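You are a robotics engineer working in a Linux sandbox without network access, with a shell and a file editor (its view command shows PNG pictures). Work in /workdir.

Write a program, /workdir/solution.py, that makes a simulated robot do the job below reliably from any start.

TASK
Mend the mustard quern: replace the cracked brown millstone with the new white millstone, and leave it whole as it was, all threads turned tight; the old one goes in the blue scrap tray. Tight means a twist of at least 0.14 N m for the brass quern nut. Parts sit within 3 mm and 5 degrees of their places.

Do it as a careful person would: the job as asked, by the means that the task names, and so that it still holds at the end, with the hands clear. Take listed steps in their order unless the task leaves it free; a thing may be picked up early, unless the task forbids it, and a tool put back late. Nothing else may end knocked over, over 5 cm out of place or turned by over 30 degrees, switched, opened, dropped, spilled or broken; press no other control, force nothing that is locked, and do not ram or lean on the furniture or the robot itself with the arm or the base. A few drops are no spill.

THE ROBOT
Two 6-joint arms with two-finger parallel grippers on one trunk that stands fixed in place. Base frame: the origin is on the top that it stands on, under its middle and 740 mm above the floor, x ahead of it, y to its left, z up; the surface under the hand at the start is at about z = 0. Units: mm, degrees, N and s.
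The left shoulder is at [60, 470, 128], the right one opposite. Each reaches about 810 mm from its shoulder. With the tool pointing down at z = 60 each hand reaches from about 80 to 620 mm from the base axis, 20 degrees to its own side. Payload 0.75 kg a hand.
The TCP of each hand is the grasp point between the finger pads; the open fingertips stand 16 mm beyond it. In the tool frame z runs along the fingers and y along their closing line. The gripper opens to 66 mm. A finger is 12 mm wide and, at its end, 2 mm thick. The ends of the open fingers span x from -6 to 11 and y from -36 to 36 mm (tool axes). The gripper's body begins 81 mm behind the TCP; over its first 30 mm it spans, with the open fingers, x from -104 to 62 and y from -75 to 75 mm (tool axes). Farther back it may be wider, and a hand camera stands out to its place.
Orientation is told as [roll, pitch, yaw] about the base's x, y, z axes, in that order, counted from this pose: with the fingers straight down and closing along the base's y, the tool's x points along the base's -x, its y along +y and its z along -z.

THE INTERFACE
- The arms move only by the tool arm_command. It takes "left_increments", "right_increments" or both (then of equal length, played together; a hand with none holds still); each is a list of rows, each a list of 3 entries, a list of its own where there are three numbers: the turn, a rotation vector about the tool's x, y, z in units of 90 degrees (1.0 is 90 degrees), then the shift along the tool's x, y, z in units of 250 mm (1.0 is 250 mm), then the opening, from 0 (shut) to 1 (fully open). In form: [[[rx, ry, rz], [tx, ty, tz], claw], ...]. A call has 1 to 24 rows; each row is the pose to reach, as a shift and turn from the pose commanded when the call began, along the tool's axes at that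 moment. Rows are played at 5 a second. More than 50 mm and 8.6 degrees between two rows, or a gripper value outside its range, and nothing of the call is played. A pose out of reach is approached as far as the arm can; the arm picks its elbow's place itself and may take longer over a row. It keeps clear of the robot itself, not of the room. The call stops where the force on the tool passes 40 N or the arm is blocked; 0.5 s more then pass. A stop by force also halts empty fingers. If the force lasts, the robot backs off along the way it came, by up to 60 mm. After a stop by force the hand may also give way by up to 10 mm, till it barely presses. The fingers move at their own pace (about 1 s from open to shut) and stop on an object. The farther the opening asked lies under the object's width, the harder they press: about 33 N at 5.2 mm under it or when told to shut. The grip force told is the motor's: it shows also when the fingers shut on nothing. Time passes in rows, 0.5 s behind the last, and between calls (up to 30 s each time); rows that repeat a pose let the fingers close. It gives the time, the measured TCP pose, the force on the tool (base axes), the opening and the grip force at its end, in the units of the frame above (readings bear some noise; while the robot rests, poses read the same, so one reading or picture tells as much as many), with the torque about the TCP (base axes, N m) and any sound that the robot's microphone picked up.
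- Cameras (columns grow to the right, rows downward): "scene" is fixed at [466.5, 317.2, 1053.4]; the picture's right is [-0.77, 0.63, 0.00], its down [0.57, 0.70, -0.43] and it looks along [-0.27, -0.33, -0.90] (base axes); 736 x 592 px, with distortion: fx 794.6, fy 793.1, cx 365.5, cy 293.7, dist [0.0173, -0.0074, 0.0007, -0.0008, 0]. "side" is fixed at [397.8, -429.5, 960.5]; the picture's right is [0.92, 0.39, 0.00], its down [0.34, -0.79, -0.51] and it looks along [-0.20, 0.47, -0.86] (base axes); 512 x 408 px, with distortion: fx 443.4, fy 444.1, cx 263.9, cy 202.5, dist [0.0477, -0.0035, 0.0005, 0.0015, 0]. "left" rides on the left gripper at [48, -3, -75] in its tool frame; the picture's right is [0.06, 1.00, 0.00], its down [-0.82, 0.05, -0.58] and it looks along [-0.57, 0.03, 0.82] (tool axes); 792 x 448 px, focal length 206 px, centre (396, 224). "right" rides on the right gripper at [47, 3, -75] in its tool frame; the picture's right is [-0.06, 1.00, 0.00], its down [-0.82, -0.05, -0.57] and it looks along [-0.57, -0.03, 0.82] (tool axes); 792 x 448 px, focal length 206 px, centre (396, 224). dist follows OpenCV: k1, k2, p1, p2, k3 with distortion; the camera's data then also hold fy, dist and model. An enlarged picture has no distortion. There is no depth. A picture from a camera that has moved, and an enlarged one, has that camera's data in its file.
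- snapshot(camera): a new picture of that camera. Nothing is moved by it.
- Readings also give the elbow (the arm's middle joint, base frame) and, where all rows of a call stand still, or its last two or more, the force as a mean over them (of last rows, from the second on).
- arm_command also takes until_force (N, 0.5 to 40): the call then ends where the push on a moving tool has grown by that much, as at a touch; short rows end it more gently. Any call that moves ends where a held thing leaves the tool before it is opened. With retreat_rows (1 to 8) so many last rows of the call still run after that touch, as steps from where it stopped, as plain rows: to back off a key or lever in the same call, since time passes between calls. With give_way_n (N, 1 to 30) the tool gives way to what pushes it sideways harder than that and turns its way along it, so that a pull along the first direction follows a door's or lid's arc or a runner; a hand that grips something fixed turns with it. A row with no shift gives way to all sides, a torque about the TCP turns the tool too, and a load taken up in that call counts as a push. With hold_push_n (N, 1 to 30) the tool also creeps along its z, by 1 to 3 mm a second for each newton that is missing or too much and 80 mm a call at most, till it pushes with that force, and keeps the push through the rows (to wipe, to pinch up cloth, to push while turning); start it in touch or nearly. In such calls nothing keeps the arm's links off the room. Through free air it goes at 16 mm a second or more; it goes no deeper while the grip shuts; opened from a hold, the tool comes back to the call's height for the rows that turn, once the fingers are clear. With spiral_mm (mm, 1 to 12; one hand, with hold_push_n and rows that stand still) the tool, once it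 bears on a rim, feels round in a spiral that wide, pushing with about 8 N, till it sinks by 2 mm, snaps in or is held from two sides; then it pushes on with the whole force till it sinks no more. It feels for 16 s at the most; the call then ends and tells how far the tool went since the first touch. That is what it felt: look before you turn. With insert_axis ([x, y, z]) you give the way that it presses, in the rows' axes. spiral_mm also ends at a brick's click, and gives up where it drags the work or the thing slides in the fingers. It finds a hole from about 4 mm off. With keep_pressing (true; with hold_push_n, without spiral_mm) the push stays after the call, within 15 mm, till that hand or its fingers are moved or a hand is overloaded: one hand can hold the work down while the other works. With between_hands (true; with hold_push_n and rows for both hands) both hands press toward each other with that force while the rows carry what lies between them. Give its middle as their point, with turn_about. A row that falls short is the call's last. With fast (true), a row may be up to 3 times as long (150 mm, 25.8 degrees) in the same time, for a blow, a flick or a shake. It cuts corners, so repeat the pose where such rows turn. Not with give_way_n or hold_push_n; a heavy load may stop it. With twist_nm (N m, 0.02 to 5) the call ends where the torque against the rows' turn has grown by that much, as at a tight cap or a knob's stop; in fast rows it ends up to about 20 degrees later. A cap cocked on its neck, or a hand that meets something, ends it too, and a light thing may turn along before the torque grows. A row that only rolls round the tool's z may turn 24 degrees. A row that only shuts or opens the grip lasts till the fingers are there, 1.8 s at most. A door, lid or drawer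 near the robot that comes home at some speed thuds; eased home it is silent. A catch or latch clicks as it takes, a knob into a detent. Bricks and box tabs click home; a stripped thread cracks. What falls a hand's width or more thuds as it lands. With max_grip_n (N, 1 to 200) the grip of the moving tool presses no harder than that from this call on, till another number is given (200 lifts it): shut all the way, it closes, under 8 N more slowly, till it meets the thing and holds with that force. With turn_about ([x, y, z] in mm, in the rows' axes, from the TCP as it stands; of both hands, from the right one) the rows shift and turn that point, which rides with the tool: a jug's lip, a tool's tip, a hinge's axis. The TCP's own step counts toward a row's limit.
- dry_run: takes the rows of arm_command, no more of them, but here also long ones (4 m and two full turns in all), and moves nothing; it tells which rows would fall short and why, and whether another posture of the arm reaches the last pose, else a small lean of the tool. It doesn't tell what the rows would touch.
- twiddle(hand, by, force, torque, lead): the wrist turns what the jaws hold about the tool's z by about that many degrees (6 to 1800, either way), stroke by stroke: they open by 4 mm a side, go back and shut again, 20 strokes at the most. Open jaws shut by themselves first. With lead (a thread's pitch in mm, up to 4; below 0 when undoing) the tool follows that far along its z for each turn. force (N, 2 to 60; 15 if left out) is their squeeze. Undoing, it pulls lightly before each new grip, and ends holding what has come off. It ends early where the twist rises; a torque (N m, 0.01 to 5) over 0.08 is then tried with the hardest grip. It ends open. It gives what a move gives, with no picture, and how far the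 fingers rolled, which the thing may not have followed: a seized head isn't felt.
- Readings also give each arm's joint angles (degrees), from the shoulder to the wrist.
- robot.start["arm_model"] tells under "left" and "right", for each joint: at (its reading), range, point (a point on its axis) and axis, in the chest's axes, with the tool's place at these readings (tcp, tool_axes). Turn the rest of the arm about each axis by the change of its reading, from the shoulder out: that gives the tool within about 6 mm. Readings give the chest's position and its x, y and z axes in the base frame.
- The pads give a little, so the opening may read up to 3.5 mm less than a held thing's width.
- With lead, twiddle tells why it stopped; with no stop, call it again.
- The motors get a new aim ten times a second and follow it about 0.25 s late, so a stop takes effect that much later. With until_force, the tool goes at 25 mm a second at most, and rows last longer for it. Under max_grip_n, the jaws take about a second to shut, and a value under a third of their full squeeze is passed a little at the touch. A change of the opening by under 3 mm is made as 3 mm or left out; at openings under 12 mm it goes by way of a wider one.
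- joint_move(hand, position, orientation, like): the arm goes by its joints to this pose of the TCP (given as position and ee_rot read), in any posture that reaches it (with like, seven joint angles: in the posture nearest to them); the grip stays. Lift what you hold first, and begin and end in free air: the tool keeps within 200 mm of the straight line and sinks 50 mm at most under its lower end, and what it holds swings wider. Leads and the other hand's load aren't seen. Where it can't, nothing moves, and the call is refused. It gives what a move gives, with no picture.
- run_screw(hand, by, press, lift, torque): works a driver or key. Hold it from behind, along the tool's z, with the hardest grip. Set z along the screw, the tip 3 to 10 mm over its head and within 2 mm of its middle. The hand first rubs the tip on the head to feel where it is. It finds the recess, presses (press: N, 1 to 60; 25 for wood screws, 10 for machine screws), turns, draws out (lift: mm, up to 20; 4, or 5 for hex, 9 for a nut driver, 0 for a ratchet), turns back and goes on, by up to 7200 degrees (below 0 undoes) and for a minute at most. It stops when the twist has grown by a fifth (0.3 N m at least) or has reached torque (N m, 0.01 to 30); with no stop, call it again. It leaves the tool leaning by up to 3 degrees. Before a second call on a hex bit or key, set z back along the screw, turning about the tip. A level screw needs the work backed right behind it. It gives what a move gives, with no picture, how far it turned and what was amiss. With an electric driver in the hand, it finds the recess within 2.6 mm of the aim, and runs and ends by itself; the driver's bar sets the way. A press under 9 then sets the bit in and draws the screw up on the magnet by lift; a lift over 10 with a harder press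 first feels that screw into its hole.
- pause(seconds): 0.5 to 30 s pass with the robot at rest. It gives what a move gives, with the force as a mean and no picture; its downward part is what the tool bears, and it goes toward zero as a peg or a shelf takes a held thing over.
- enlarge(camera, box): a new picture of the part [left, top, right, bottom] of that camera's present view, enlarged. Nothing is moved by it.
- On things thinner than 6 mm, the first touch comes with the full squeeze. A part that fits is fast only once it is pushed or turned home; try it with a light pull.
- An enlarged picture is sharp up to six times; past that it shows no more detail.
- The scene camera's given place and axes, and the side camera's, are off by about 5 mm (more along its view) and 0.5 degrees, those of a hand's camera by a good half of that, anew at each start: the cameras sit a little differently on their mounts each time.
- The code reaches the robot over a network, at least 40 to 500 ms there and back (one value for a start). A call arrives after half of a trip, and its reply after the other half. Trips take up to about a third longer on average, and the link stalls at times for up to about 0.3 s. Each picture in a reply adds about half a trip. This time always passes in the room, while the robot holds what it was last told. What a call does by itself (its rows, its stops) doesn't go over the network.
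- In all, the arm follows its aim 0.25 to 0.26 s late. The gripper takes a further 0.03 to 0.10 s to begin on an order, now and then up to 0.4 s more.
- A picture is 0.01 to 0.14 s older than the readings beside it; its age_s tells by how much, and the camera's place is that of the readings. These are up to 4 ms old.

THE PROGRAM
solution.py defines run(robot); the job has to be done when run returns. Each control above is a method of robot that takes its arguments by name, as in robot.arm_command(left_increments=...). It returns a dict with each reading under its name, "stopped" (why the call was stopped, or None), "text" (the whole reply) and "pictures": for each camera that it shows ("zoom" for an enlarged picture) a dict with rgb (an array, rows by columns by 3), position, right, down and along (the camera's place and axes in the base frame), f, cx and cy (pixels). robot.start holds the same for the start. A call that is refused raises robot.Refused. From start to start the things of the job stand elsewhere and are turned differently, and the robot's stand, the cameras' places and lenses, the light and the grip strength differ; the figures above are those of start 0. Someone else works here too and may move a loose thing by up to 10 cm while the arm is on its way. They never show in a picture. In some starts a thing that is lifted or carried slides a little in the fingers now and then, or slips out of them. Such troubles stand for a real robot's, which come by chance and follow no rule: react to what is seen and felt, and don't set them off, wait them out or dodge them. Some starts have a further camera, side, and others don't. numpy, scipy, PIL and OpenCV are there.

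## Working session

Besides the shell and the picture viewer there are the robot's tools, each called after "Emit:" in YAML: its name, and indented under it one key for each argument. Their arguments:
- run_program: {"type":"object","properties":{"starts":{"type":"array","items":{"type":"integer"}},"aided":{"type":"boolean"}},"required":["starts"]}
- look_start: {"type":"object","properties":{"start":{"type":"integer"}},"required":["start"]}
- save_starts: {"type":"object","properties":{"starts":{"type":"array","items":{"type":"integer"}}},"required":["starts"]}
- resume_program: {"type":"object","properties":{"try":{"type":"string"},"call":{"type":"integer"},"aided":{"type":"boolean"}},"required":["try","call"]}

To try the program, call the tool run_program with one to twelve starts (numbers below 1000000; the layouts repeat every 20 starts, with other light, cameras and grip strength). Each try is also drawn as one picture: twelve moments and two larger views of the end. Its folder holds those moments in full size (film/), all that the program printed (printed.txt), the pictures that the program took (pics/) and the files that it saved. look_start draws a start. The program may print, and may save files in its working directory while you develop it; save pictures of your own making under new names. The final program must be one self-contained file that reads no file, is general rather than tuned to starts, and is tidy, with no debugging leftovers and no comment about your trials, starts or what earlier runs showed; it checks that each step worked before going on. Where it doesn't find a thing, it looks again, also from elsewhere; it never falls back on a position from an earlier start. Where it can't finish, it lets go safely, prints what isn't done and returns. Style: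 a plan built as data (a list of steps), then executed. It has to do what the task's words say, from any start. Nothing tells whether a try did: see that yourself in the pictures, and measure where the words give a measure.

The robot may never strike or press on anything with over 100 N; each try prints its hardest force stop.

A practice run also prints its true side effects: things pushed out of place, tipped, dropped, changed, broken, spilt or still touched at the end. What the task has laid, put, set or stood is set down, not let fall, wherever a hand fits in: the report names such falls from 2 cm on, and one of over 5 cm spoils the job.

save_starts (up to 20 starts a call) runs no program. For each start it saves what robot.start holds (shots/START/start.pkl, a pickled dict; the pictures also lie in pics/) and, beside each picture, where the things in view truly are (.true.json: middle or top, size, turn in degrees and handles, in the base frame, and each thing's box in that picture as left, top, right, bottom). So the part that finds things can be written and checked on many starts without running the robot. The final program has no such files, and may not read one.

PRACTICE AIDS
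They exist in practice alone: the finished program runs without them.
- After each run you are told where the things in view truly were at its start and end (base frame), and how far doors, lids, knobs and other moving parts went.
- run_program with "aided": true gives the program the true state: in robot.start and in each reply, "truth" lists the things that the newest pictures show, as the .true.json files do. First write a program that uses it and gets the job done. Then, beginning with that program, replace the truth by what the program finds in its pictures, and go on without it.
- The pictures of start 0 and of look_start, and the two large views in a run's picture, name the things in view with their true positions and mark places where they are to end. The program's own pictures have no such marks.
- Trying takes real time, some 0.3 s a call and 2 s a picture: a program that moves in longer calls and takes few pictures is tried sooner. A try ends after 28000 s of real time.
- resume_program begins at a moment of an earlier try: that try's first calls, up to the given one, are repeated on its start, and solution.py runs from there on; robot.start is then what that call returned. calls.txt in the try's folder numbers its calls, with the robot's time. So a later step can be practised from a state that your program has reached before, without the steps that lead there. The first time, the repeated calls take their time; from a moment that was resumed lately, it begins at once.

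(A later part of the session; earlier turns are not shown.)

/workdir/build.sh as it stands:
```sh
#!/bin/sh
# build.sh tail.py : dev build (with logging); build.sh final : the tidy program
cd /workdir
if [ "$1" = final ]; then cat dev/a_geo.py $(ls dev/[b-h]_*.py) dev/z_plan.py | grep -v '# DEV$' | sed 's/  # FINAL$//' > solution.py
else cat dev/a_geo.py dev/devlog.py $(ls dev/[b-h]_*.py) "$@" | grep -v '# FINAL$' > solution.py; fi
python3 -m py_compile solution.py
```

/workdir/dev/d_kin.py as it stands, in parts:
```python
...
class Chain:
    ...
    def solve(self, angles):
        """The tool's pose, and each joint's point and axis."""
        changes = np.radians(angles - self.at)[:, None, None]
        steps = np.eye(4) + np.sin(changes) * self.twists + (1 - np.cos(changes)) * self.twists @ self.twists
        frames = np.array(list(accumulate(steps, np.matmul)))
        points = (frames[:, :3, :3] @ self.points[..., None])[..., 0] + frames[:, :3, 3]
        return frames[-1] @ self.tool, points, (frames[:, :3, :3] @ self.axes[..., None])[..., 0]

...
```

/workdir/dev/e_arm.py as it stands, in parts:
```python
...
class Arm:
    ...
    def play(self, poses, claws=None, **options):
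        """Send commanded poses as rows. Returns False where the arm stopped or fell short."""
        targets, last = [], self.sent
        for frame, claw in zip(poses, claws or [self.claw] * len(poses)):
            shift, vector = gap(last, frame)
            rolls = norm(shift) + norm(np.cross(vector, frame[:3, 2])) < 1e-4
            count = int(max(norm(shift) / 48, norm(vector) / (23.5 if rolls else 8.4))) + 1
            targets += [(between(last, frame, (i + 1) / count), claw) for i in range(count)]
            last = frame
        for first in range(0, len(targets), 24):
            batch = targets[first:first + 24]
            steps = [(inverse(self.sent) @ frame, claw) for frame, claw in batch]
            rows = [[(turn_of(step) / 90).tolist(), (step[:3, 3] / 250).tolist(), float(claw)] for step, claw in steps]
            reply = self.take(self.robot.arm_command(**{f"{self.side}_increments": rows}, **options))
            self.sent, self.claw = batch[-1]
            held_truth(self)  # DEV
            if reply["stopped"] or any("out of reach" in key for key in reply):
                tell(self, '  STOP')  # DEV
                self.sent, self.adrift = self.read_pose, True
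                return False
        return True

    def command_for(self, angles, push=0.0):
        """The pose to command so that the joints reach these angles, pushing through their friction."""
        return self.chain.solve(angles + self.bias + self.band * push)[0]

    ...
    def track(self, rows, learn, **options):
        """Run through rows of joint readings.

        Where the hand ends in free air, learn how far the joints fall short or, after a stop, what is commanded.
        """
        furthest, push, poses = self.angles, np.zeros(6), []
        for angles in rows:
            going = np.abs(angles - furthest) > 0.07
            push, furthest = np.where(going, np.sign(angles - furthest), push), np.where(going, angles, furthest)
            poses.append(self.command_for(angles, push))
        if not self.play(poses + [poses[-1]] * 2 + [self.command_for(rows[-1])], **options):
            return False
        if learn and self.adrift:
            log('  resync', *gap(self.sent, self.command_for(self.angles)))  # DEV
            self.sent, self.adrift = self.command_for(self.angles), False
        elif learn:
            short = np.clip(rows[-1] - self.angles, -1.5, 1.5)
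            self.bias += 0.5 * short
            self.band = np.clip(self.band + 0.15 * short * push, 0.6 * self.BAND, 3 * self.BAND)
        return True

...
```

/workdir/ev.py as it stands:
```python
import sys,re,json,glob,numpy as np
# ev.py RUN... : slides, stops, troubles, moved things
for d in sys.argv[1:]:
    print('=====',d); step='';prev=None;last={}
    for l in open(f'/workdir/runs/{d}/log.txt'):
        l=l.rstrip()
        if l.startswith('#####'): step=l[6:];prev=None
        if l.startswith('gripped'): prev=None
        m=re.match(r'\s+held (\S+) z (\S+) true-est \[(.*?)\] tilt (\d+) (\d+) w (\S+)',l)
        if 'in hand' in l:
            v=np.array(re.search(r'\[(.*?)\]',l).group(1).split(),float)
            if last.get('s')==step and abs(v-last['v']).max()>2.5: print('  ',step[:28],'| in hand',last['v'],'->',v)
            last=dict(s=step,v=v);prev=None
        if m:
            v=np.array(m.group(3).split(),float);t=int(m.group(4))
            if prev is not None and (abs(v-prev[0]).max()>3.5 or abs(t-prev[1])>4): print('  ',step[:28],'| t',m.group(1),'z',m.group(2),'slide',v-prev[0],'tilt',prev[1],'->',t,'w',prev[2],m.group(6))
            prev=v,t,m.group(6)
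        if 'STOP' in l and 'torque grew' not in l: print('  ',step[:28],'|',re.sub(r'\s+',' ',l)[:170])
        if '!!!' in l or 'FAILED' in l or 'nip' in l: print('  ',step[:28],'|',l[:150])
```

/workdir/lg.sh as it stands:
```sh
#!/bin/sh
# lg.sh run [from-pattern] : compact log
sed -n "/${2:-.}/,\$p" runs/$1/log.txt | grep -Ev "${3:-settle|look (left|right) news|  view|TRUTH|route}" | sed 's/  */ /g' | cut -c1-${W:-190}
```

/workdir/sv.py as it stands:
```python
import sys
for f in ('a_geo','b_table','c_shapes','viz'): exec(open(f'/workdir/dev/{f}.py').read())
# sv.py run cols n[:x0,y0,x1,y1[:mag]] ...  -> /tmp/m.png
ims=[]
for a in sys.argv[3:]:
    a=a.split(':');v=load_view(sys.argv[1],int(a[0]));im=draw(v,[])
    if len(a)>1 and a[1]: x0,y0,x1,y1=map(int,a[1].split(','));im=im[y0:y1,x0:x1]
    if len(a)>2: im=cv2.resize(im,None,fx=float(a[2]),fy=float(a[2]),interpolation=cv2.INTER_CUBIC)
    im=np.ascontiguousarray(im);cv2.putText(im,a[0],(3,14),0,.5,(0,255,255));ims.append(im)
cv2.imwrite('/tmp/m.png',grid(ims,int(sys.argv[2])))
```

```bash
cd /workdir; grep -v "look \|  view\|route" runs/022_start13/log.txt | sed -n '/measure the quern/,/lay the nut aside/p' | cut -c1-170 | head -60
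```

```text
##### measure the quern
  knob [ 90. 210. 330.] [0.93 0.08 0.13]
  quern [130.03  22.53 128.45] 0.9 [130.04  22.49  93.53] 89.74 0.87 -131.39 68.61
  TRUTH NEW 306,-140,21 y-83 t0 | COV 132,30,73 y90 t0 | WHL 132,31,122 y90 t0 | NUT 132,30,133 y90 t0 | OLD 132,30,69 y90 t0 |
== STATE 2 call 18
##### unscrew the nut
    settle 46.9 [0.64 1.27 0.05] [ 0.04 -0.1  -0.15] F [ 0.5  2.6 -1.1] b [ 0.03 -0.65 -0.43 -0.12 -0.14 -0.  ]
    settle 48.4 [ 0.12 -0.04 -0.86] [ 0.19  0.16 -0.15] F [-0.6  1.6  0.1] b [-0.01 -0.74 -0.37 -0.06 -0.21 -0.13]
pulled 52.3 tool [130.37  23.2  146.6 ] w 25.1 33.3 F [  0.1   0.9 -10.9] [-0.26, 0.03, 0.0] 
  TRUTH WHL 131,31,122 y152 t0 | NUT 132,30,134 y-91 t0 |
    settle 57.4 [-1.46 -0.44 -1.1 ] [ 0.17 -0.07  0.05] F [ 0.   0.7 -0.9] b [ 0.11 -0.84 -0.34 -0.11 -0.23  0.02]
    settle 58.9 [-0.87 -0.14 -0.81] [0.14 0.07 0.05] F [-0.3  0.1 -0.3] b [ 0.15 -0.9  -0.32 -0.09 -0.26  0.09]
pulled 62.8 tool [130.67  23.1  146.57] w 24.8 33.4 F [  0.2  -1.  -17.1] [-0.21, -0.03, -0.05] 
  TRUTH WHL 131,31,122 y152 t0 | NUT 132,30,135 y91 t0 |
    settle 68.0 [ 0.43  0.16 -0.15] [ 0.09 -0.02  0.05] F [ 0.8 -3.5  0.7] b [ 0.13 -0.92 -0.31 -0.11 -0.29  0.1 ]
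pulled 72.1 tool [130.37  22.59 147.85] w 25.1 32.9 F [  0.9  -3.4 -16. ] [-0.28, -0.07, -0.02] 
  TRUTH WHL 131,31,122 y152 t0 | NUT 132,30,135 y-86 t0 |
    settle 77.3 [ 0.44  0.26 -0.12] [-0.1  -0.14 -0.04] F [ 0.9 -3.4  1.4] b [ 0.13 -0.86 -0.4  -0.17 -0.19  0.09]
pulled 81.2 tool [129.97  22.09 148.75] w 25.1 32.9 F [  0.9  -5.  -13.8] [-0.25, -0.01, 0.01] 
  TRUTH WHL 131,31,122 y152 t0 | NUT 132,30,136 y94 t0 |
    settle 86.3 [ 1.04  0.76 -0.56] [ 0.04 -0.1  -0.14] F [ 0.1  0.8 -0.4] b [ 0.08 -0.82 -0.52 -0.23 -0.12 -0.03]
    settle 87.8 [-0.07  0.37  0.64] [ 0.05  0.12 -0.14] F [ 0.   1.1 -1.6] b [ 0.06 -0.8  -0.49 -0.17 -0.21 -0.14]
pulled 91.8 tool [130.27  22.59 150.17] w 25.1 32.9 F [ -0.5  -1.4 -16.8] [-0.28, -0.01, 0.0] 
  TRUTH WHL 131,31,122 y152 t0 | NUT 132,30,136 y-86 t0 |
    settle 96.9 [ 0.24 -0.15  0.48] [-0.1  -0.15  0.16] F [ 0.1  2.8 -1.5] b [ 0.07 -0.77 -0.49 -0.23 -0.18 -0.03]
pulled 100.9 tool [130.57  23.   150.28] w 26.4 33.1 F [  0.3   1.6 -15.4] [-0.24, -0.02, 0.02] 
  TRUTH WHL 131,31,122 y152 t0 | NUT 132,30,137 y104 t0 |
    settle 106.1 [-0.17  0.16 -0.68] [ 0.05  0.12 -0.04] F [ 1.  -3.2  1.4] b [ 0.06 -0.78 -0.54 -0.18 -0.15 -0.07]
pulled 110.0 tool [130.68  23.4  149.63] w 27.0 32.9 F [  0.1   1.9 -14.1] [-0.25, -0.06, 0.0] 
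  TRUTH WHL 131,31,122 y152 t0 | NUT 132,30,138 y-66 t0 |
    settle 115.1 [ 0.14 -0.04 -0.91] [ 0.28  0.11 -0.14] F [-0.4  1.6 -2. ] b [ 0.04 -0.9  -0.45 -0.15 -0.27 -0.17]
pulled 119.0 tool [130.59  23.9  151.35] w 25.1 32.6 F [  1.6   0.  -15.7] [-0.04, 0.07, 0.01] 
  TRUTH WHL 131,31,122 y152 t0 | NUT 132,30,139 y135 t0 |
    settle 124.2 [ 0.54 -0.45  0.93] [-0.1  -0.15  0.17] F [ 0.5 -2.9  0.1] b [ 0.03 -0.89 -0.36 -0.21 -0.29 -0.07]
pulled 128.2 tool [130.9   24.   152.75] w 25.1 33.1 F [ -0.1   3.8 -15.3] [-0.23, -0.12, -0.04] 
  TRUTH WHL 131,31,122 y152 t0 | NUT 132,30,139 y-42 t0 |
    settle 133.4 [ 0.04  0.06 -0.73] [ 0.09 -0.02  0.07] F [ 0.4 -2.3  0.2] b [ 0.04 -0.93 -0.38 -0.23 -0.28 -0.03]
pulled 137.5 tool [130.17  22.09 152.09] w 25.1 33.3 F [  0.3  -1.3 -16.5] [-0.25, -0.08, 0.0] 
  TRUTH WHL 131,31,122 y152 t0 | NUT 132,30,140 y139 t0 |
    settle 142.7 [-0.36  0.06 -0.48] [0.05 0.11 0.17] F [-1.   0.1 -1.3] b [ 0.04 -0.95 -0.4  -0.18 -0.27  0.04]
pulled 146.6 tool [130.37  22.29 153.62] w 25.1 32.8 F [  0.5  -3.6 -16.8] [-0.24, -0.15, 0.03] 
  TRUTH WHL 131,31,122 y152 t0 | NUT 132,30,140 y-41 t0 |
    settle 151.8 [ 0.03 -0.95 -0.05] [-0.08  0.09 -0.23] F [ 0.9 -1.2  0.1] b [ 0.02 -1.02 -0.3  -0.13 -0.27 -0.09]
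pulled 156.1 tool [130.79  24.31 156.36] w 26.4 32.4 F [ 0.5  0.8 -3. ] [-0.09, -0.09, 0.01] 
  TRUTH WHL 131,31,122 y152 t0 | NUT 132,30,144 y148 t0 |
    settle 161.2 [0.35 0.25 1.91] [-0.24 -0.18  0.08] F [-1.   4.8 -1.8] b [ 0.03 -0.88 -0.32 -0.21 -0.26 -0.03]
pulled 165.1 tool [129.5   24.92 156.37] w 25.1 32.9 F [ 0.1  0.6 -1.8] [-0.11, -0.05, 0.07] 
  TRUTH WHL 131,31,122 y152 t0 | NUT 132,35,143 y-36 t13 |
    settle 170.3 [-0.76  0.47  0.69] [-0.22  0.05 -0.23] F [ 0.1 -1.9 -0.2] b [ 0.06 -0.74 -0.47 -0.17 -0.15 -0.13]
  STOP 173.3 tool [109.56  21.2  154.04] w 0.0 24.3 F [ 0.5 -1.2 -0.3] [-0.04, 0.02, -0.02] stopped in row 9 (left hand): the held thing left the tool; the commanded pose
!!! TROUBLE the fingers missed the nut 
  TRUTH NEW 306,-140,21 y-83 t0 | COV 132,30,73 y90 t0 | WHL 131,31,122 y151 t1 | NUT 132,30,141 y-45 t0 | OLD 132,30,69 y90 t0 |
== STATE c92 call 92
  resync [-1.04  0.54  5.06] [-0.85 -0.07 -0.23]
    settle 187.6 [ 2.02 -0.47 -0.35] [0.03 0.15 0.16] F [-0.9  4.3 -1.7] b [-0.1  -0.84 -0.35 -0.09 -0.19 -0.21]
    settle 189.0 [ 1.02 -1.79 -0.58] [-0.35 -0.11  0.17] F [ 0.4 -2.   0.4] b [-0.13 -0.91 -0.3  -0.12  0.01 -0.16]
  STOP 192.1 tool [109.1   16.54 154.42] w 0.0 25.8 F [-0.5  1.8 -0.4] [-0.06, 0.03, 0.0] stopped in row 10 (left hand): the held thing left the tool; the commanded pose 
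!!! TROUBLE the fingers missed the nut 
  TRUTH NEW 306,-140,21 y-83 t0 | COV 132,30,73 y90 t0 | WHL 131,30,122 y150 t0 | NUT 132,30,141 y-77 t0 | OLD 132,30,69 y90 t0 |
== STATE c100 call 100
```

```bash
cd /workdir; for s in 9 17; do echo "== $s"; grep -v "look \|  view\|route\|spot \|reach \|examine" runs/022_start$s/log.txt | sed -n '/start the nut/,/turn the nut tight/p' | sed -E 's/TRUTH.*(NUT [^|]*).*/T \1/; s/  +/ /g' | sed -n '/in hand/,$p' | cut -c1-330 | grep -v "^ held" | head -42; done
```

```text
== 9
 in hand brass nut [-0.18 0.54 17.5 ] [-0.29 -1.33 0. ] 0.97
 in hand brass nut [-0.02 0.69 16.93] [-0.77 0.46 0. ] 0.93
 STOP 523.5 tool [211.49 -37.05 153.92] w 25.1 33.0 F [-0.5 0.5 -0.7] [0.09, -0.11, 0.0] stopped in row 4 (right hand): the force on the tool passed its limit at 40 N (the readings are from after the stop); the commanded pose is now the measured one stops so far: 1, the hardest at 40 N stopped in row 4 (right hand): the force on
over 523.5 tool [211.49 -37.05 153.92] w 25.1 33.0 F [-0.5 0.5 -0.7] [0.09, -0.11, 0.0] stopped in row 4 (right hand): the force on the tool passed its limit at 40 N (the readings are from after the stop); the commanded pose is now the measured one stops so far: 1, the hardest at 40 N stopped in row 4 (right hand): the force on 
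 T NUT 218,-30,142 y-155 t5 
entered 136.4 525.2 tool [211.17 -37.57 153.29] w 25.1 33.2 F [ 0.4 -3.8 1. ] [-0.25, -0.05, 0.02] stops so far: 1, the hardest at 40 N
 T NUT 218,-30,141 y-156 t0 
entered 135.9 532.8 tool [211.6 -37.03 152.81] w 25.1 32.6 F [1.4 1.7 5.2] [-0.2, 0.07, -0.02] stops so far: 1, the hardest at 40 N
 T NUT 218,-30,141 y-157 t0 
entered 135.8 540.2 tool [211.48 -37. 152.77] w 25.1 32.9 F [-1.1 -4.3 2.8] [-0.26, 0.01, 0.01] stops so far: 1, the hardest at 40 N
 T NUT 218,-30,141 y-157 t0 
pulled 545.6 tool [209.07 -36.62 152.23] w 25.1 33.2 F [ -1.7 -4.4 -16.4] [0.1, 0.04, 0.02] stops so far: 1, the hardest at 40 N
 T NUT 218,-30,140 y-17 t0 
 T NUT 218,-30,140 y-17 t0 
== STATE 11 call 255
##### turn the nut tight
== 17
 in hand brass nut [-1.23 0.74 17.8 ] [ 1.01 -1.16 -0.01] 0.99
 in hand brass nut [-1.19 0.77 17.26] [ 0.56 0.22 -0. ] 0.96
 settle 456.2 [ 0.06 -0.99 -0.8 ] [-0.09 0.03 -0.17] F [-0.6 -0.3 -1.6] b [-0.11 -0.92 -0.19 0.09 -0.32 -0.01]
 settle 457.6 [ 0.05 -1.39 -0.51] [-0.3 -0.01 0.23] F [-0.3 -3.6 -2.8] b [-0.11 -0.89 -0.29 0.12 -0.4 0.11]
 settle 459.1 [-0.31 0.92 0.81] [ 0.4 0.04 -0.16] F [-0.3 -1. -1.3] b [-0.12 -0.83 -0.3 0.07 -0.25 0.03]
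 settle 460.5 [-0.34 -0.6 -0.21] [-0.25 -0.09 0.04] F [-0.1 -0.2 -1. ] b [-0.16 -0.85 -0.29 0.13 -0.36 0. ]
 settle 461.9 [-0.41 1.01 -0.4 ] [ 0.19 -0. 0.14] F [0.6 3.3 0.6] b [-0.19 -0.88 -0.28 0.12 -0.24 0.04]
 settle 463.4 [ 0.07 -0.2 -0.32] [-0.1 -0.11 0.14] F [-0.4 0.7 -1.7] b [-0.21 -0.9 -0.29 0.18 -0.26 0.08]
over 463.4 tool [136.22 -25.37 156.97] w 25.2 33.0 F [-0.4 0.7 -1.7] [0.11, 0.03, 0.01] 
 T NUT 131,-18,145 y112 t2 
 STOP 464.6 tool [135.51 -26.28 153.26] w 24.9 33.1 F [-0.6 -3.4 -2.8] [0.14, 0.0, 0.0] stopped in row 3 (right hand): the force on the tool passed its limit at 40 N (the readings are from after the stop); the commanded pose is now the measured one stops so far: 1, the hardest at 40 N stopped in row 3 (right hand): the force on 
entered 136.0 464.6 tool [135.51 -26.28 153.26] w 24.9 33.1 F [-0.6 -3.4 -2.8] [0.14, 0.0, 0.0] stopped in row 3 (right hand): the force on the tool passed its limit at 40 N (the readings are from after the stop); the commanded pose is now the measured one stops so far: 1, the hardest at 40 N stopped in row 3 (right hand): the f
 T NUT 132,-20,142 y108 t3 
entered 137.4 472.0 tool [136.77 -23.34 154.71] w 24.9 33.4 F [-0.2 1.5 0.5] [-0.09, 0.06, 0.01] stops so far: 1, the hardest at 40 N
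 T NUT 133,-17,144 y107 t4 
entered 137.7 479.0 tool [136.67 -23.25 155. ] w 24.9 33.0 F [0.1 4.2 2.9] [-0.13, 0.12, -0.02] stops so far: 1, the hardest at 40 N
 T NUT 133,-17,144 y107 t4 
pulled 483.7 tool [136.94 -24.83 161.94] w 24.9 33.2 F [ 0. -3. -2.9] [0.09, -0.08, 0.0] stops so far: 1, the hardest at 40 N
 T NUT 134,-19,151 y-93 t5 
!!! TROUBLE the thread did not take the nut 
 T NUT 134,-19,151 y-93 t5 
== STATE c254 call 254
 resync [0.85 0.92 5.78] [ 1.05 0.05 -0.36]
 in hand brass nut [ 0.25 0.63 18.47] [ 1.95 1.37 -0.02] 0.96
 settle 499.2 [0.59 0.19 1.5 ] [ 0.2 0. -0.07] F [-0.1 3.2 0.6] b [-0.17 -0.84 -0.24 0.17 -0.27 0.09]
 settle 500.6 [-0.04 -1.92 -1.49] [-0.42 0.15 -0.1 ] F [ 1.4 -1.1 -1.6] b [-0.14 -0.82 -0.42 0.12 -0.33 0.08]
 settle 502.2 [0.3 1.38 1.69] [ 0.4 -0.09 -0.16] F [-0.5 0.1 -2. ] b [-0.14 -0.8 -0.28 0.14 -0.28 -0.01]
 settle 503.7 [-0.42 -0.31 0.71] [0.01 0.1 0.12] F [ 0.3 -0.7 -0.8] b [-0.14 -0.76 -0.28 0.09 -0.33 0.06]
 settle 505.1 [ 0.08 -0.32 0.39] [-0.01 -0.04 0.13] F [-0.5 -2.4 -2.4] b [-0.14 -0.72 -0.3 0.12 -0.34 0.12]
over 505.1 tool [134.75 -24.22 158.82] w 24.9 33.4 F [-0.5 -2.4 -2.4] [0.17, -0.07, 0.02] stops so far: 1, the hardest at 40 N
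 T NUT 131,-18,146 y108 t1 
entered 135.2 506.9 tool [134.25 -24.83 153.62] w 24.9 32.7 F [-1.2 -6.4 1.3] [-0.05, -0.01, 0.01] stops so far: 1, the hardest at 40 N
 T NUT 132,-20,141 y108 t0 
entered 135.0 514.0 tool [134.25 -24.73 153.42] w 24.9 33.4 F [-0.8 -1.3 9.3] [-0.25, -0.08, 0.0] stops so far: 1, the hardest at 40 N
 T NUT 132,-20,141 y108 t0 
entered 134.4 521.1 tool [133.95 -24.33 152.82] w 24.9 33.1 F [0.5 1. 9.5] [-0.43, 0.21, -0.02] stops so far: 1, the hardest at 40 N
 T NUT 132,-20,141 y108 t0 
pulled 525.7 tool [135.73 -26.82 152.53] w 24.9 32.5 F [ 0.6 -6.5 -13.3] [0.18, -0.07, 0.04] stops so far: 1, the hardest at 40 N
 T NUT 132,-20,140 y-92 t0 
 T NUT 132,-20,140 y-92 t0 
== STATE 11 call 272
##### turn the nut tight
```

```bash
cd /workdir; for f in runs/02[12]*/log.txt; do awk -v f=$f '/STOP/{s=$0; sub(/.*hand\): /,"",s); s=substr(s,1,40); n++} /resync/{print substr(f,6,12), n, s, "|", $0; n=0}' $f; done | sed 's/  */ /g' | cut -c1-140; grep -h STOP runs/02[12]*/log.txt | sed 's/.*hand): //; s/[0-9.]\+/N/g' | cut -c1-250 | sort | uniq -c
```

```text
022_start10/ 1 the torque grew by the amount asked; the | resync [ 0.49 -1.98 5.34] [-1.25 -0.49 1.02]
022_start12/ 1 the force on the tool passed its limit a | resync [ 0.99 0.13 34. ] [ 4.16 -1.15 -0.28]
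022_start12/ 1 the torque grew by the amount asked; the | resync [ 1.58 -2.68 6.38] [-1.14 0.01 1.42]
022_start13/ 1 the held thing left the tool; the comman | resync [-1.04 0.54 5.06] [-0.85 -0.07 -0.23]
022_start13/ 1 the held thing left the tool; the comman | resync [-2.04 0.44 5.3 ] [-0.7 -0.14 -0.44]
022_start13/ 1 the torque grew by the amount asked; the | resync [-2.61 -1.01 4.57] [-0.63 -0.03 1.07]
022_start14/ 1 the torque grew by the amount asked; the | resync [-0.4 -0.48 6.77] [ 0.91 -0.17 1.93]
022_start15/ 1 the torque grew by the amount asked; the | resync [ 0.34 -0.37 4.28] [ 0.58 -0.44 1.62]
022_start16/ 1 the force on the tool changed by as much | resync [-0.12 -1.38 12.08] [0.58 0.1 0.21]
022_start17/ 1 the force on the tool passed its limit a | resync [0.85 0.92 5.78] [ 1.05 0.05 -0.36]
022_start17/ 1 the torque grew by the amount asked; the | resync [-0.18 0.6 4.2 ] [ 1. -0.03 1.58]
022_start18/ 5 the force on the tool passed its limit a | resync [6.7 3.02 9.49] [ 0.83 -0.47 -0.94]
022_start7/l 1 the torque grew by the amount asked; the | resync [-0.05 -0.35 5.02] [-0.72 -0.23 1.79]
022_start9/l 1 the force on the tool passed its limit a | resync [-0.2 1.1 3.61] [0.57 0.32 0.03]
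022_start9/l 1 the torque grew by the amount asked; the | resync [-1.03 0.52 1.92] [0.52 0.03 1.8 ]
      1   STOP N tool [N   N N ] w N N F [-N  N -N] [-N, N, N]  left hand out of reach, approached as far as the arm can: row N (row N: joint N at its end (N is at the shoulder); short by N mm and N degrees)
      1   STOP N tool [N  N N] w N N F [ N   N -N] [-N, N, N]  left hand out of reach, approached as far as the arm can: row N (row N: joint N at its end (N is at the shoulder); short by N mm and N degrees)
      1   STOP N tool [N  N N] w N N F [ N -N   N] [N, N, N]  left hand out of reach, approached as far as the arm can: row N (row N: joint N at its end (N is at the shoulder); short by N mm and N degrees)
      1   STOP N tool [N  N N] w N N F [ N -N  N] [N, -N, -N]  left hand out of reach, approached as far as the arm can: row N (row N: joint N at its end (N is at the shoulder); short by N mm and N degrees)
      6 the force on the tool changed by as much as was asked; the commanded pose now lies on the row's line, as far along as the tool got
     11 the force on the tool passed its limit at N N (the readings are from after the stop); the commanded pose is now the measured one
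      3 the held thing left the tool; the commanded pose is now the measured one
     11 the torque grew by the amount asked; the commanded pose is now the measured one
```

```bash
cd /workdir
python3 - <<'E'
import re
p='dev/e_arm.py';s=open(p).read()
s=s.replace("self.sent, self.adrift = self.read_pose, True","self.sent, self.adrift = self.command_for(self.angles), True")
s=s.replace("""        if learn and self.adrift:
""","""        keep_joints(self, rows, push, learn)  # DEV
        if learn and self.adrift:
""")
open(p,'w').write(s)
open('dev/devlog.py','a').write('''def keep_joints(a,rows,push,learn):
    import json
    tool,pts,axes=a.chain.solve(a.angles);lev=tool[:3,3]-pts
    json.dump(dict(side=a.side,t=a.reply['time_s'],goal=list(rows[-1]),first=list(rows[0]),got=list(a.angles),bias=list(a.bias),band=list(a.band),push=list(push),learn=bool(learn),adrift=a.adrift,part=a.part.name if a.part else '',m=list((lev[:,0]*axes[:,1]-lev[:,1]*axes[:,0])/300),F=list(a.force),z=tool[2,3]),f:=open('joints.txt','a'));f.write('\\n');f.close()
''')
E
./build.sh dev/z_plan.py
```

```text
(no output)
```

Emit:
run_program:
  starts: [19,20,21,22,23,24]
  aided: true

```text
start 19: the program ran to its end; ended at 691 s after 299 calls; force stops 0; side effects: none; picture: runs/024_start19/film.png
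truly, at the start (base frame, mm): new white millstone middle [137.0, 125.0, 21.0], turned -80.0 degrees; yellow stone cover middle [268.0, 20.0, 73.0], turned -90.0 degrees; red hand wheel middle [268.0, 19.0, 122.0], turned -90.0 degrees; brass quern nut middle [268.0, 20.0, 133.0], turned -90.0 degrees; cracked brown millstone middle [268.0, 20.0, 69.0], turned -90.0 degrees; quern scrap top [231.0, -174.0, 4.0], turned -111.0 degrees; blue scrap tray middle [231.0, -174.0, 15.0], turned -111.0 degrees; quern leaflet middle [570.0, 64.0, 133.0], turned -110.0 degrees
truly, at the end (base frame, mm): new white millstone middle [268.0, 19.0, 69.0], turned -97.0 degrees; yellow stone cover middle [268.0, 19.0, 73.0], turned -90.0 degrees; red hand wheel middle [268.0, 19.0, 122.0], turned -90.0 degrees; brass quern nut middle [268.0, 20.0, 133.0], turned -16.0 degrees; cracked brown millstone middle [227.0, -174.0, 25.0], turned -90.0 degrees; quern scrap top [231.0, -174.0, 4.0], turned -111.0 degrees; blue scrap tray middle [231.0, -174.0, 15.0], turned -111.0 degrees
The quern is mended.

start 20: the program ran to its end; ended at 546 s after 275 calls; force stops 0; side effects: none; picture: runs/024_start20/film.png
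truly, at the start (base frame, mm): new white millstone middle [147.0, -279.0, 21.0], turned 156.0 degrees; yellow stone cover middle [182.0, -70.0, 73.0], turned 90.0 degrees; red hand wheel middle [182.0, -69.0, 122.0], turned 90.0 degrees; brass quern nut middle [182.0, -70.0, 133.0], turned 90.0 degrees; cracked brown millstone middle [182.0, -70.0, 69.0], turned 90.0 degrees; quern scrap top [233.0, 105.0, 4.0], turned 60.0 degrees
truly, at the end (base frame, mm): new white millstone middle [182.0, -70.0, 69.0], turned 150.0 degrees; yellow stone cover middle [182.0, -71.0, 73.0], turned 90.0 degrees; red hand wheel middle [182.0, -69.0, 122.0], turned 93.0 degrees; brass quern nut middle [182.0, -70.0, 133.0], turned 111.0 degrees; cracked brown millstone middle [234.0, 103.0, 25.0], turned 90.0 degrees; quern scrap top [233.0, 106.0, 4.0], turned 60.0 degrees
The quern is mended.

start 21: the program ran to its end; ended at 755 s after 341 calls; force stops 0; side effects: none; picture: runs/024_start21/film.png
truly, at the start (base frame, mm): new white millstone middle [349.0, 152.0, 21.0], turned -33.0 degrees; yellow stone cover middle [268.0, -80.0, 73.0], turned -90.0 degrees; red hand wheel middle [268.0, -81.0, 122.0], turned -90.0 degrees; brass quern nut middle [268.0, -80.0, 133.0], turned -90.0 degrees; cracked brown millstone middle [268.0, -80.0, 69.0], turned -90.0 degrees; quern scrap top [312.0, -268.0, 4.0], turned -67.0 degrees; blue scrap tray middle [312.0, -268.0, 15.0], turned -67.0 degrees; quern leaflet middle [579.0, -53.0, 133.0], turned -99.0 degrees
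truly, at the end (base frame, mm): new white millstone middle [268.0, -81.0, 69.0], turned -37.0 degrees; yellow stone cover middle [268.0, -80.0, 73.0], turned -91.0 degrees; red hand wheel middle [268.0, -81.0, 122.0], turned -90.0 degrees; brass quern nut middle [107.0, -173.0, 7.0], turned -125.0 degrees; cracked brown millstone middle [313.0, -266.0, 25.0], turned -120.0 degrees; quern scrap top [312.0, -268.0, 4.0], turned -67.0 degrees; blue scrap tray middle [312.0, -268.0, 15.0], turned -67.0 degrees
start the nut on its thread: the hand did not get to the brass nut
start the nut on its thread: the hand did not get to the brass nut
start the nut on its thread: the hand did not get to the brass nut
start the nut on its thread: the hand did not get to the brass nut
Not done: start the nut on its thread; turn the nut tight; take the hands away

start 22: the program ran to its end; ended at 638 s after 303 calls; force stops 0; side effects: none; picture: runs/024_start22/film.png
truly, at the start (base frame, mm): new white millstone middle [290.0, 202.0, 21.0], turned -172.0 degrees; yellow stone cover middle [218.0, 70.0, 73.0], turned -90.0 degrees; red hand wheel middle [218.0, 69.0, 122.0], turned -90.0 degrees; brass quern nut middle [218.0, 70.0, 133.0], turned -90.0 degrees; cracked brown millstone middle [218.0, 70.0, 69.0], turned -90.0 degrees; quern scrap top [185.0, -180.0, 4.0], turned -110.0 degrees; blue scrap tray middle [185.0, -180.0, 15.0], turned -110.0 degrees; quern leaflet middle [483.0, 86.0, 133.0], turned -88.0 degrees
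truly, at the end (base frame, mm): new white millstone middle [218.0, 69.0, 69.0], turned -142.0 degrees; yellow stone cover middle [218.0, 69.0, 73.0], turned -90.0 degrees; red hand wheel middle [218.0, 68.0, 122.0], turned -90.0 degrees; brass quern nut middle [218.0, 70.0, 133.0], turned 67.0 degrees; cracked brown millstone middle [185.0, -180.0, 25.0], turned -90.0 degrees; quern scrap top [185.0, -181.0, 4.0], turned -110.0 degrees; blue scrap tray middle [185.0, -181.0, 15.0], turned -110.0 degrees
The quern is mended.

start 23: the program ran to its end; ended at 668 s after 290 calls; force stops 0; side effects: none; picture: runs/024_start23/film.png
truly, at the start (base frame, mm): new white millstone middle [218.0, 174.0, 21.0], turned 178.0 degrees; yellow stone cover middle [168.0, 20.0, 73.0], turned -90.0 degrees; red hand wheel middle [168.0, 19.0, 122.0], turned -90.0 degrees; brass quern nut middle [168.0, 20.0, 133.0], turned -90.0 degrees; cracked brown millstone middle [168.0, 20.0, 69.0], turned -90.0 degrees; quern scrap top [197.0, -165.0, 4.0], turned -77.0 degrees; quern leaflet middle [444.0, -103.0, 133.0], turned -88.0 degrees; blue scrap tray middle [197.0, -165.0, 15.0], turned -77.0 degrees
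truly, at the end (base frame, mm): new white millstone middle [168.0, 20.0, 69.0], turned 22.0 degrees; yellow stone cover middle [169.0, 20.0, 73.0], turned -89.0 degrees; red hand wheel middle [167.0, 19.0, 122.0], turned -97.0 degrees; brass quern nut middle [168.0, 20.0, 133.0], turned 97.0 degrees; cracked brown millstone middle [199.0, -150.0, 25.0], turned -120.0 degrees; quern scrap top [197.0, -165.0, 4.0], turned -77.0 degrees; quern leaflet middle [444.0, -103.0, 133.0], turned -88.0 degrees; blue scrap tray middle [197.0, -165.0, 15.0], turned -77.0 degrees
The quern is mended.

start 24: the program ran to its end; ended at 639 s after 277 calls; force stops 1, the hardest at 40 N; side effects: none; picture: runs/024_start24/film.png
truly, at the start (base frame, mm): new white millstone middle [35.0, -167.0, 21.0], turned 101.0 degrees; yellow stone cover middle [182.0, -70.0, 73.0], turned 90.0 degrees; red hand wheel middle [182.0, -69.0, 122.0], turned 90.0 degrees; brass quern nut middle [182.0, -70.0, 133.0], turned 90.0 degrees; cracked brown millstone middle [182.0, -70.0, 69.0], turned 90.0 degrees; quern scrap top [248.0, 138.0, 4.0], turned 91.0 degrees; blue scrap tray middle [248.0, 138.0, 15.0], turned 91.0 degrees
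truly, at the end (base frame, mm): new white millstone middle [182.0, -70.0, 69.0], turned -151.0 degrees; yellow stone cover middle [182.0, -71.0, 73.0], turned 90.0 degrees; red hand wheel middle [182.0, -69.0, 122.0], turned 90.0 degrees; brass quern nut middle [182.0, -70.0, 133.0], turned 157.0 degrees; cracked brown millstone middle [247.0, 134.0, 25.0], turned 90.0 degrees; quern scrap top [248.0, 137.0, 4.0], turned 91.0 degrees; blue scrap tray middle [248.0, 137.0, 15.0], turned 91.0 degrees
The quern is mended.
```

```bash
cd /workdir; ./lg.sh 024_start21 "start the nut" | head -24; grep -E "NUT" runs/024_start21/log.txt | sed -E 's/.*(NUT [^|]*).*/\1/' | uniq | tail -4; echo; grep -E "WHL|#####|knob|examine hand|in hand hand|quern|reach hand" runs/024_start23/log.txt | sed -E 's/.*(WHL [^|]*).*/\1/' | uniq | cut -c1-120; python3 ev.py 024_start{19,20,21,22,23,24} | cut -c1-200
```

```text
##### start the nut on its thread
 spot brass nut [ 224.62 -152.22 0. ] 0.5
 spot brass nut [ 110. -176. 0.] 0.99
 spot brass nut [ 222. -150. 0.] 0.51
 spot brass nut [ 110. -176. 0.] 0.99
 spot brass nut [ 220. -148. 0.] 0.48
 spot brass nut [ 110. -176. 0.] 0.99
 spot brass nut [ 222. -150. 0.] 0.51
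 spot brass nut [ 110. -176. 0.] 0.99
 spot brass nut [ 222. -150. 0.] 0.5
 spot brass nut [ 110. -176. 0.] 0.99
!!! TROUBLE the hand did not get to the brass nut 
== STATE c248 call 248
 spot brass nut [ 220. -148. 0.] 0.48
 spot brass nut [ 110. -176. 0.] 0.99
 spot brass nut [ 222. -150. 0.] 0.47
 spot brass nut [ 110. -176. 0.] 0.99
 spot brass nut [ 222. -150. 0.] 0.49
 spot brass nut [ 110. -176. 0.] 0.99
 spot brass nut [ 108. -184. 0.] 0.44
 spot brass nut [ 110. -176. 0.] 0.99
 spot brass nut [ 220. -148. 0.] 0.44
 spot brass nut [ 110. -176. 0.] 0.99
!!! TROUBLE the hand did not get to the brass nut 
NUT 268,-80,140 y100 t0 
NUT 266,-82,145 y-36 t1 
NUT 266,-83,169 y-36 t1 
NUT 107,-173,7 y-125 t0 

##### look over the table
WHL 168,19,122 y-90 t0 
##### measure the quern
  knob [ 30. 150. 270.] [0.15 0.13 0.82]
  quern [176.25  14.3  125.75] 0.97 [176.48  13.81  89.64] -90.01 0.8 -185.66 34.34
WHL 168,19,122 y-90 t0 
##### unscrew the nut
WHL 168,19,122 y-90 t0 
##### lay the nut aside
WHL 168,19,122 y-90 t0 
##### take the hand wheel off
  knob [ 30. 150. 270.] [0.29 0.43 0.29]
  examine hand wheel [176.85  13.92  89.05] -90.84 0.84
  reach hand wheel [176.6   13.99  89.58] 0.84
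  reach hand wheel [176.77  14.03  89.63] 0.8
WHL 168,18,122 y-92 t0 
  in hand hand wheel [-2.65 -0.1  35.63] [-0.14 -0.51  0.  ] 0.89
  in hand hand wheel [-2.56  0.09 35.89] [0.29 0.42 0.  ] 0.88
WHL 382,245,32 y-59 t1 
  knob [ 61.5 181.5 301.5] [0.29 0.36 0.29]
  examine hand wheel [389.42 240.36  -0.98] -59.45 0.85
WHL 382,245,32 y-59 t0 
##### take the cover off
WHL 382,245,32 y-59 t0 
##### put the cracked millstone in the scrap tray
WHL 382,245,32 y-59 t0 
##### put the white millstone on
WHL 382,245,32 y-59 t0 
##### put the cover back
WHL 382,245,32 y-59 t0 
##### put the hand wheel back
  knob [ 60. 180. 300.] [0.29 0.43 0.29]
  examine hand wheel [389.38 240.25  -1.02] -59.01 0.9
  reach hand wheel [389.47 240.27  -0.61] 0.79
  reach hand wheel [389.29 240.02  -0.21] 0.82
WHL 384,245,32 y-61 t0 
  in hand hand wheel [-2.39  0.1  35.89] [ 0.5  -0.35 -0.  ] 0.81
  in hand hand wheel [-2.56  0.07 35.72] [ 0.34 -0.22 -0.  ] 0.83
WHL 168,20,172 y-97 t1 
WHL 168,19,159 y-97 t1 
WHL 168,19,122 y-98 t1 
  knob [ 24. 144. 264.] [0.29 0.16 0.29]
  examine hand wheel [176.12  13.64  89.07] -95.68 0.83
WHL 167,19,122 y-97 t0 
##### start the nut on its thread
WHL 167,19,122 y-97 t0 
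##### turn the nut tight
WHL 167,19,122 y-97 t0 
##### take the hands away
WHL 167,19,122 y-97 t0 
===== 024_start19
   turn the nut tight |   nip 0.02 [0.12 0.23 0.24 0.24 0.44]
===== 024_start20
   start the nut on its thread | in hand [ 0.34 -0.39 19.52] -> [-2.3  -0.46 19.31]
   turn the nut tight |   nip 0.05 [0.12 0.18 0.2  0.23 0.21 0.4 ]
===== 024_start21
   start the nut on its thread | !!! TROUBLE the hand did not get to the brass nut
   start the nut on its thread | !!! TROUBLE the hand did not get to the brass nut
   start the nut on its thread | !!! TROUBLE the hand did not get to the brass nut
   start the nut on its thread | !!! TROUBLE the hand did not get to the brass nut
===== 024_start22
   put the cracked millstone in | in hand [14.06 -0.28 44.2 ] -> [19.93 -0.14 42.7 ]
   put the cracked millstone in | t 322.9 z 38 slide [-1.  1.  2.] tilt 10 -> 2 w 27.7 27.7
   turn the nut tight |   nip 0.06 [0.07 0.21 0.23 0.32]
===== 024_start23
   turn the nut tight |   nip 0.03 [0.08 0.2  0.26]
===== 024_start24
   start the nut on its thread |  STOP 490.7 tool [184.78 -76.22 154.35] w 25.0 33.1 F [ 0.9 2.9 -1. ] [-0.02, -0.05, 0.0] stopped in row 3 (right hand): the force on the tool passed its limit at 40 N
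   turn the nut tight |   nip 0.03 [0.17 0.15 0.17 0.2  0.21 0.23 0.3 ]
```

```bash
cd /workdir; cat > /tmp/sag.py <<'E'
import json,glob,numpy as np
np.set_printoptions(precision=2,suppress=True,linewidth=200)
L={'':0,'brass nut':1,'hand wheel':2,'cover':3,'cracked millstone':4,'white millstone':4}
ALL=[]
for f in sorted(glob.glob('/workdir/runs/024*/joints.txt')):
    D=[json.loads(l) for l in open(f)]
    for side in ('left','right'):
        d=[x for x in D if x['side']==side and x['learn'] and not x['adrift']]
        for x in d: x['key']=f[-18:-11]+side[0]
        ALL+=d
keys=sorted({x['key'] for x in ALL})
for j in range(6):
    y=np.array([x['got'][j]-x['goal'][j]-x['bias'][j] for x in ALL])*-1  # needed bias given band
    m=np.array([x['m'][j] for x in ALL]);push=np.array([x['push'][j] for x in ALL]);band=np.array([x['band'][j] for x in ALL])
    k=np.array([L[x['part']] for x in ALL]);K=np.array([[x['key']==q for q in keys] for x in ALL],float)
    y=y+band*push
    A=np.c_[np.ones_like(m),m,push,*[(k==i)*m for i in (1,2,3,4)],push*(k==4)]
    c=np.linalg.solve(A.T@A+1e-1*np.eye(A.shape[1]),A.T@y);r=y-A@c
    err=np.array([x['got'][j]-x['goal'][j] for x in ALL])
    A2=np.c_[A,K,K*m[:,None],K*push[:,None],K*((k==4)*m)[:,None]];c2=np.linalg.solve(A2.T@A2+np.diag([1e-2]*8+[1]*(4*len(keys))),A2.T@y)
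    n=len(keys)
    print(j,'const,m,push,nut,wheel,cover,stone,push*stone',c,'res %.2f now %.2f perarm %.2f'%(r.std(),err.std(),(y-A2@c2).std()),'m %.2f %.2f'%(m.mean(),m.std()))
    if j in(1,2):
        for i in range(4): print('    ',c2[8+i*n:8+(i+1)*n])
print(keys,len(ALL))
E
python3 /tmp/sag.py
```

```text
0 const,m,push,nut,wheel,cover,stone,push*stone [-0.01  0.    0.1   0.    0.    0.    0.    0.06] res 0.15 now 0.13 perarm 0.12 m 0.00 0.00
1 const,m,push,nut,wheel,cover,stone,push*stone [ 0.35 -0.67  0.65 -0.01 -0.08 -0.05 -0.35  0.15] res 0.23 now 0.35 perarm 0.20 m 1.32 0.30
     [ 0.13  0.04 -0.01  0.11  0.03  0.03 -0.23 -0.06  0.03 -0.01 -0.14  0.08]
     [ 0.06  0.02 -0.   -0.12 -0.06 -0.05  0.21 -0.06  0.03  0.08 -0.12  0.01]
     [ 0.08  0.09  0.01 -0.06 -0.04 -0.08 -0.13  0.06 -0.06  0.04  0.14 -0.04]
     [-0.08 -0.01  0.    0.09 -0.1   0.    0.02  0.   -0.01  0.01  0.    0.08]
2 const,m,push,nut,wheel,cover,stone,push*stone [ 0.12 -0.53  0.38 -0.09 -0.18 -0.1  -0.3  -0.05] res 0.28 now 0.29 perarm 0.24 m 0.96 0.10
     [ 0.04  0.09  0.03 -0.24 -0.17 -0.29  0.09  0.24 -0.04  0.1   0.28 -0.13]
     [-0.09  0.09  0.02  0.01 -0.1   0.15 -0.45  0.23 -0.12  0.12  0.27 -0.14]
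     [-0.06 -0.16  0.03  0.    0.   -0.07  0.01  0.24 -0.06 -0.2   0.28  0.  ]
     [ 0.09  0.1   0.    0.04  0.12 -0.14 -0.12  0.    0.01 -0.06  0.   -0.05]
3 const,m,push,nut,wheel,cover,stone,push*stone [ 0.01 -1.91  0.12 -0.31 -0.22 -0.39 -0.17  0.02] res 0.16 now 0.14 perarm 0.12 m -0.01 0.03
4 const,m,push,nut,wheel,cover,stone,push*stone [-0.24  0.21  0.23  0.71 -0.06 -0.06 -0.15 -0.11] res 0.24 now 0.21 perarm 0.18 m 0.02 0.07
5 const,m,push,nut,wheel,cover,stone,push*stone [-0.06 -0.    0.16  0.    0.   -0.    0.   -0.07] res 0.25 now 0.22 perarm 0.19 m 0.00 0.00
['start19l', 'start19r', 'start20l', 'start20r', 'start21l', 'start21r', 'start22l', 'start22r', 'start23l', 'start23r', 'start24l', 'start24r'] 678
```

```bash
cd /workdir; sed -n '/start the nut/,$p' runs/024_start21/log.txt | grep -E "view|look" | head -4; n=$(sed -n '/start the nut/,$p' runs/024_start21/log.txt | grep -E "  view" | head -1 | awk '{print $2}'); python3 sv.py runs/024_start21 1 $n; cp /tmp/m.png /tmp/a.png;  grep -B1 "knob" runs/024_start23/log.txt | head -12
```

```text
  look right news [ 0.25  0.21 -0.33 -0.03 -0.17 -0.22] 10.0 [191.     0.96   0.32   0.62] rest [ 0.7   0.12 -0.3 ] [-0.03 -0.14 -0.19]
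  view 52
  look right news [ 0.16  0.22 -0.14 -0.04 -0.15 -0.18] 7.06 [204.     0.99   0.38   0.61] rest [ 0.57  0.11 -0.14] [-0.04 -0.13 -0.16]
  view 53
  view 4
  knob [ 30. 150. 270.] [0.15 0.13 0.82]
--
  view 10
  knob [ 30. 150. 270.] [0.29 0.43 0.29]
--
  spot hand wheel [389.42 240.65   0.  ] 0.88
  knob [ 61.5 181.5 301.5] [0.29 0.36 0.29]
--
  spot hand wheel [389.42 240.36   0.  ] 0.88
  knob [ 60. 180. 300.] [0.29 0.43 0.29]
--
```

View /tmp/a.png

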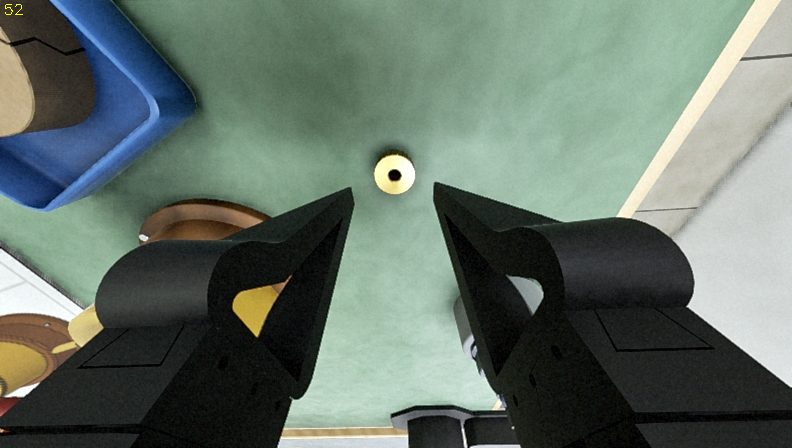

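```bash
cd /workdir; cat > mv.py <<'E'
import sys,re,glob,numpy as np
# mv.py RUNGLOB : things that moved while not being the step's part
own={'unscrew':'NUT','lay the':'NUT','take the hand w':'WHL','take the cover':'COV','put the cracked':'OLD','put the white':'NEW','put the cover':'COV','put the hand':'WHL','start the':'NUT','turn the':'NUT'}
for f in sorted(glob.glob(f'/workdir/runs/{sys.argv[1]}/log.txt')):
    last={};step='';held=False
    for l in open(f):
        if l.startswith('#####'): step=l[6:].strip();held=step.startswith(('unscrew','lay','turn'))
        if 'TRUTH' in l:
            me=next((v for k,v in own.items() if step.startswith(k)),'')
            for n,x,y,z,a,t in re.findall(r'(\w+) (-?\d+),(-?\d+),(-?\d+) y(-?\d+) t(\d+)',l):
                p=np.array([x,y,z,a,t],int)
                if n in last and np.abs(p-last[n])[:3].max()>6 and not(held and n==me): print(f[14:28],step[:26],n,last[n],p)
                last[n]=p
        if l.startswith('  in hand'): held=True
E
python3 mv.py '02[0124]*'
```

```text
022_start10/lo put the cover back COV [   7  168   38 -179    0] [  82  199   38 -179    0]
022_start11/lo put the hand wheel back WHL [ 421 -241   32  -90    0] [ 416 -161   34  -97   36]
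022_start15/lo put the white millstone on NEW [249 217  21  61   0] [195 247  21  61   0]
022_start7/log put the white millstone on NEW [ 167 -207   21  -41    0] [  79 -253   21  -38    0]
024_start23/lo put the cover back COV [244 346  38 -30   0] [265 439  38 -29   0]
```

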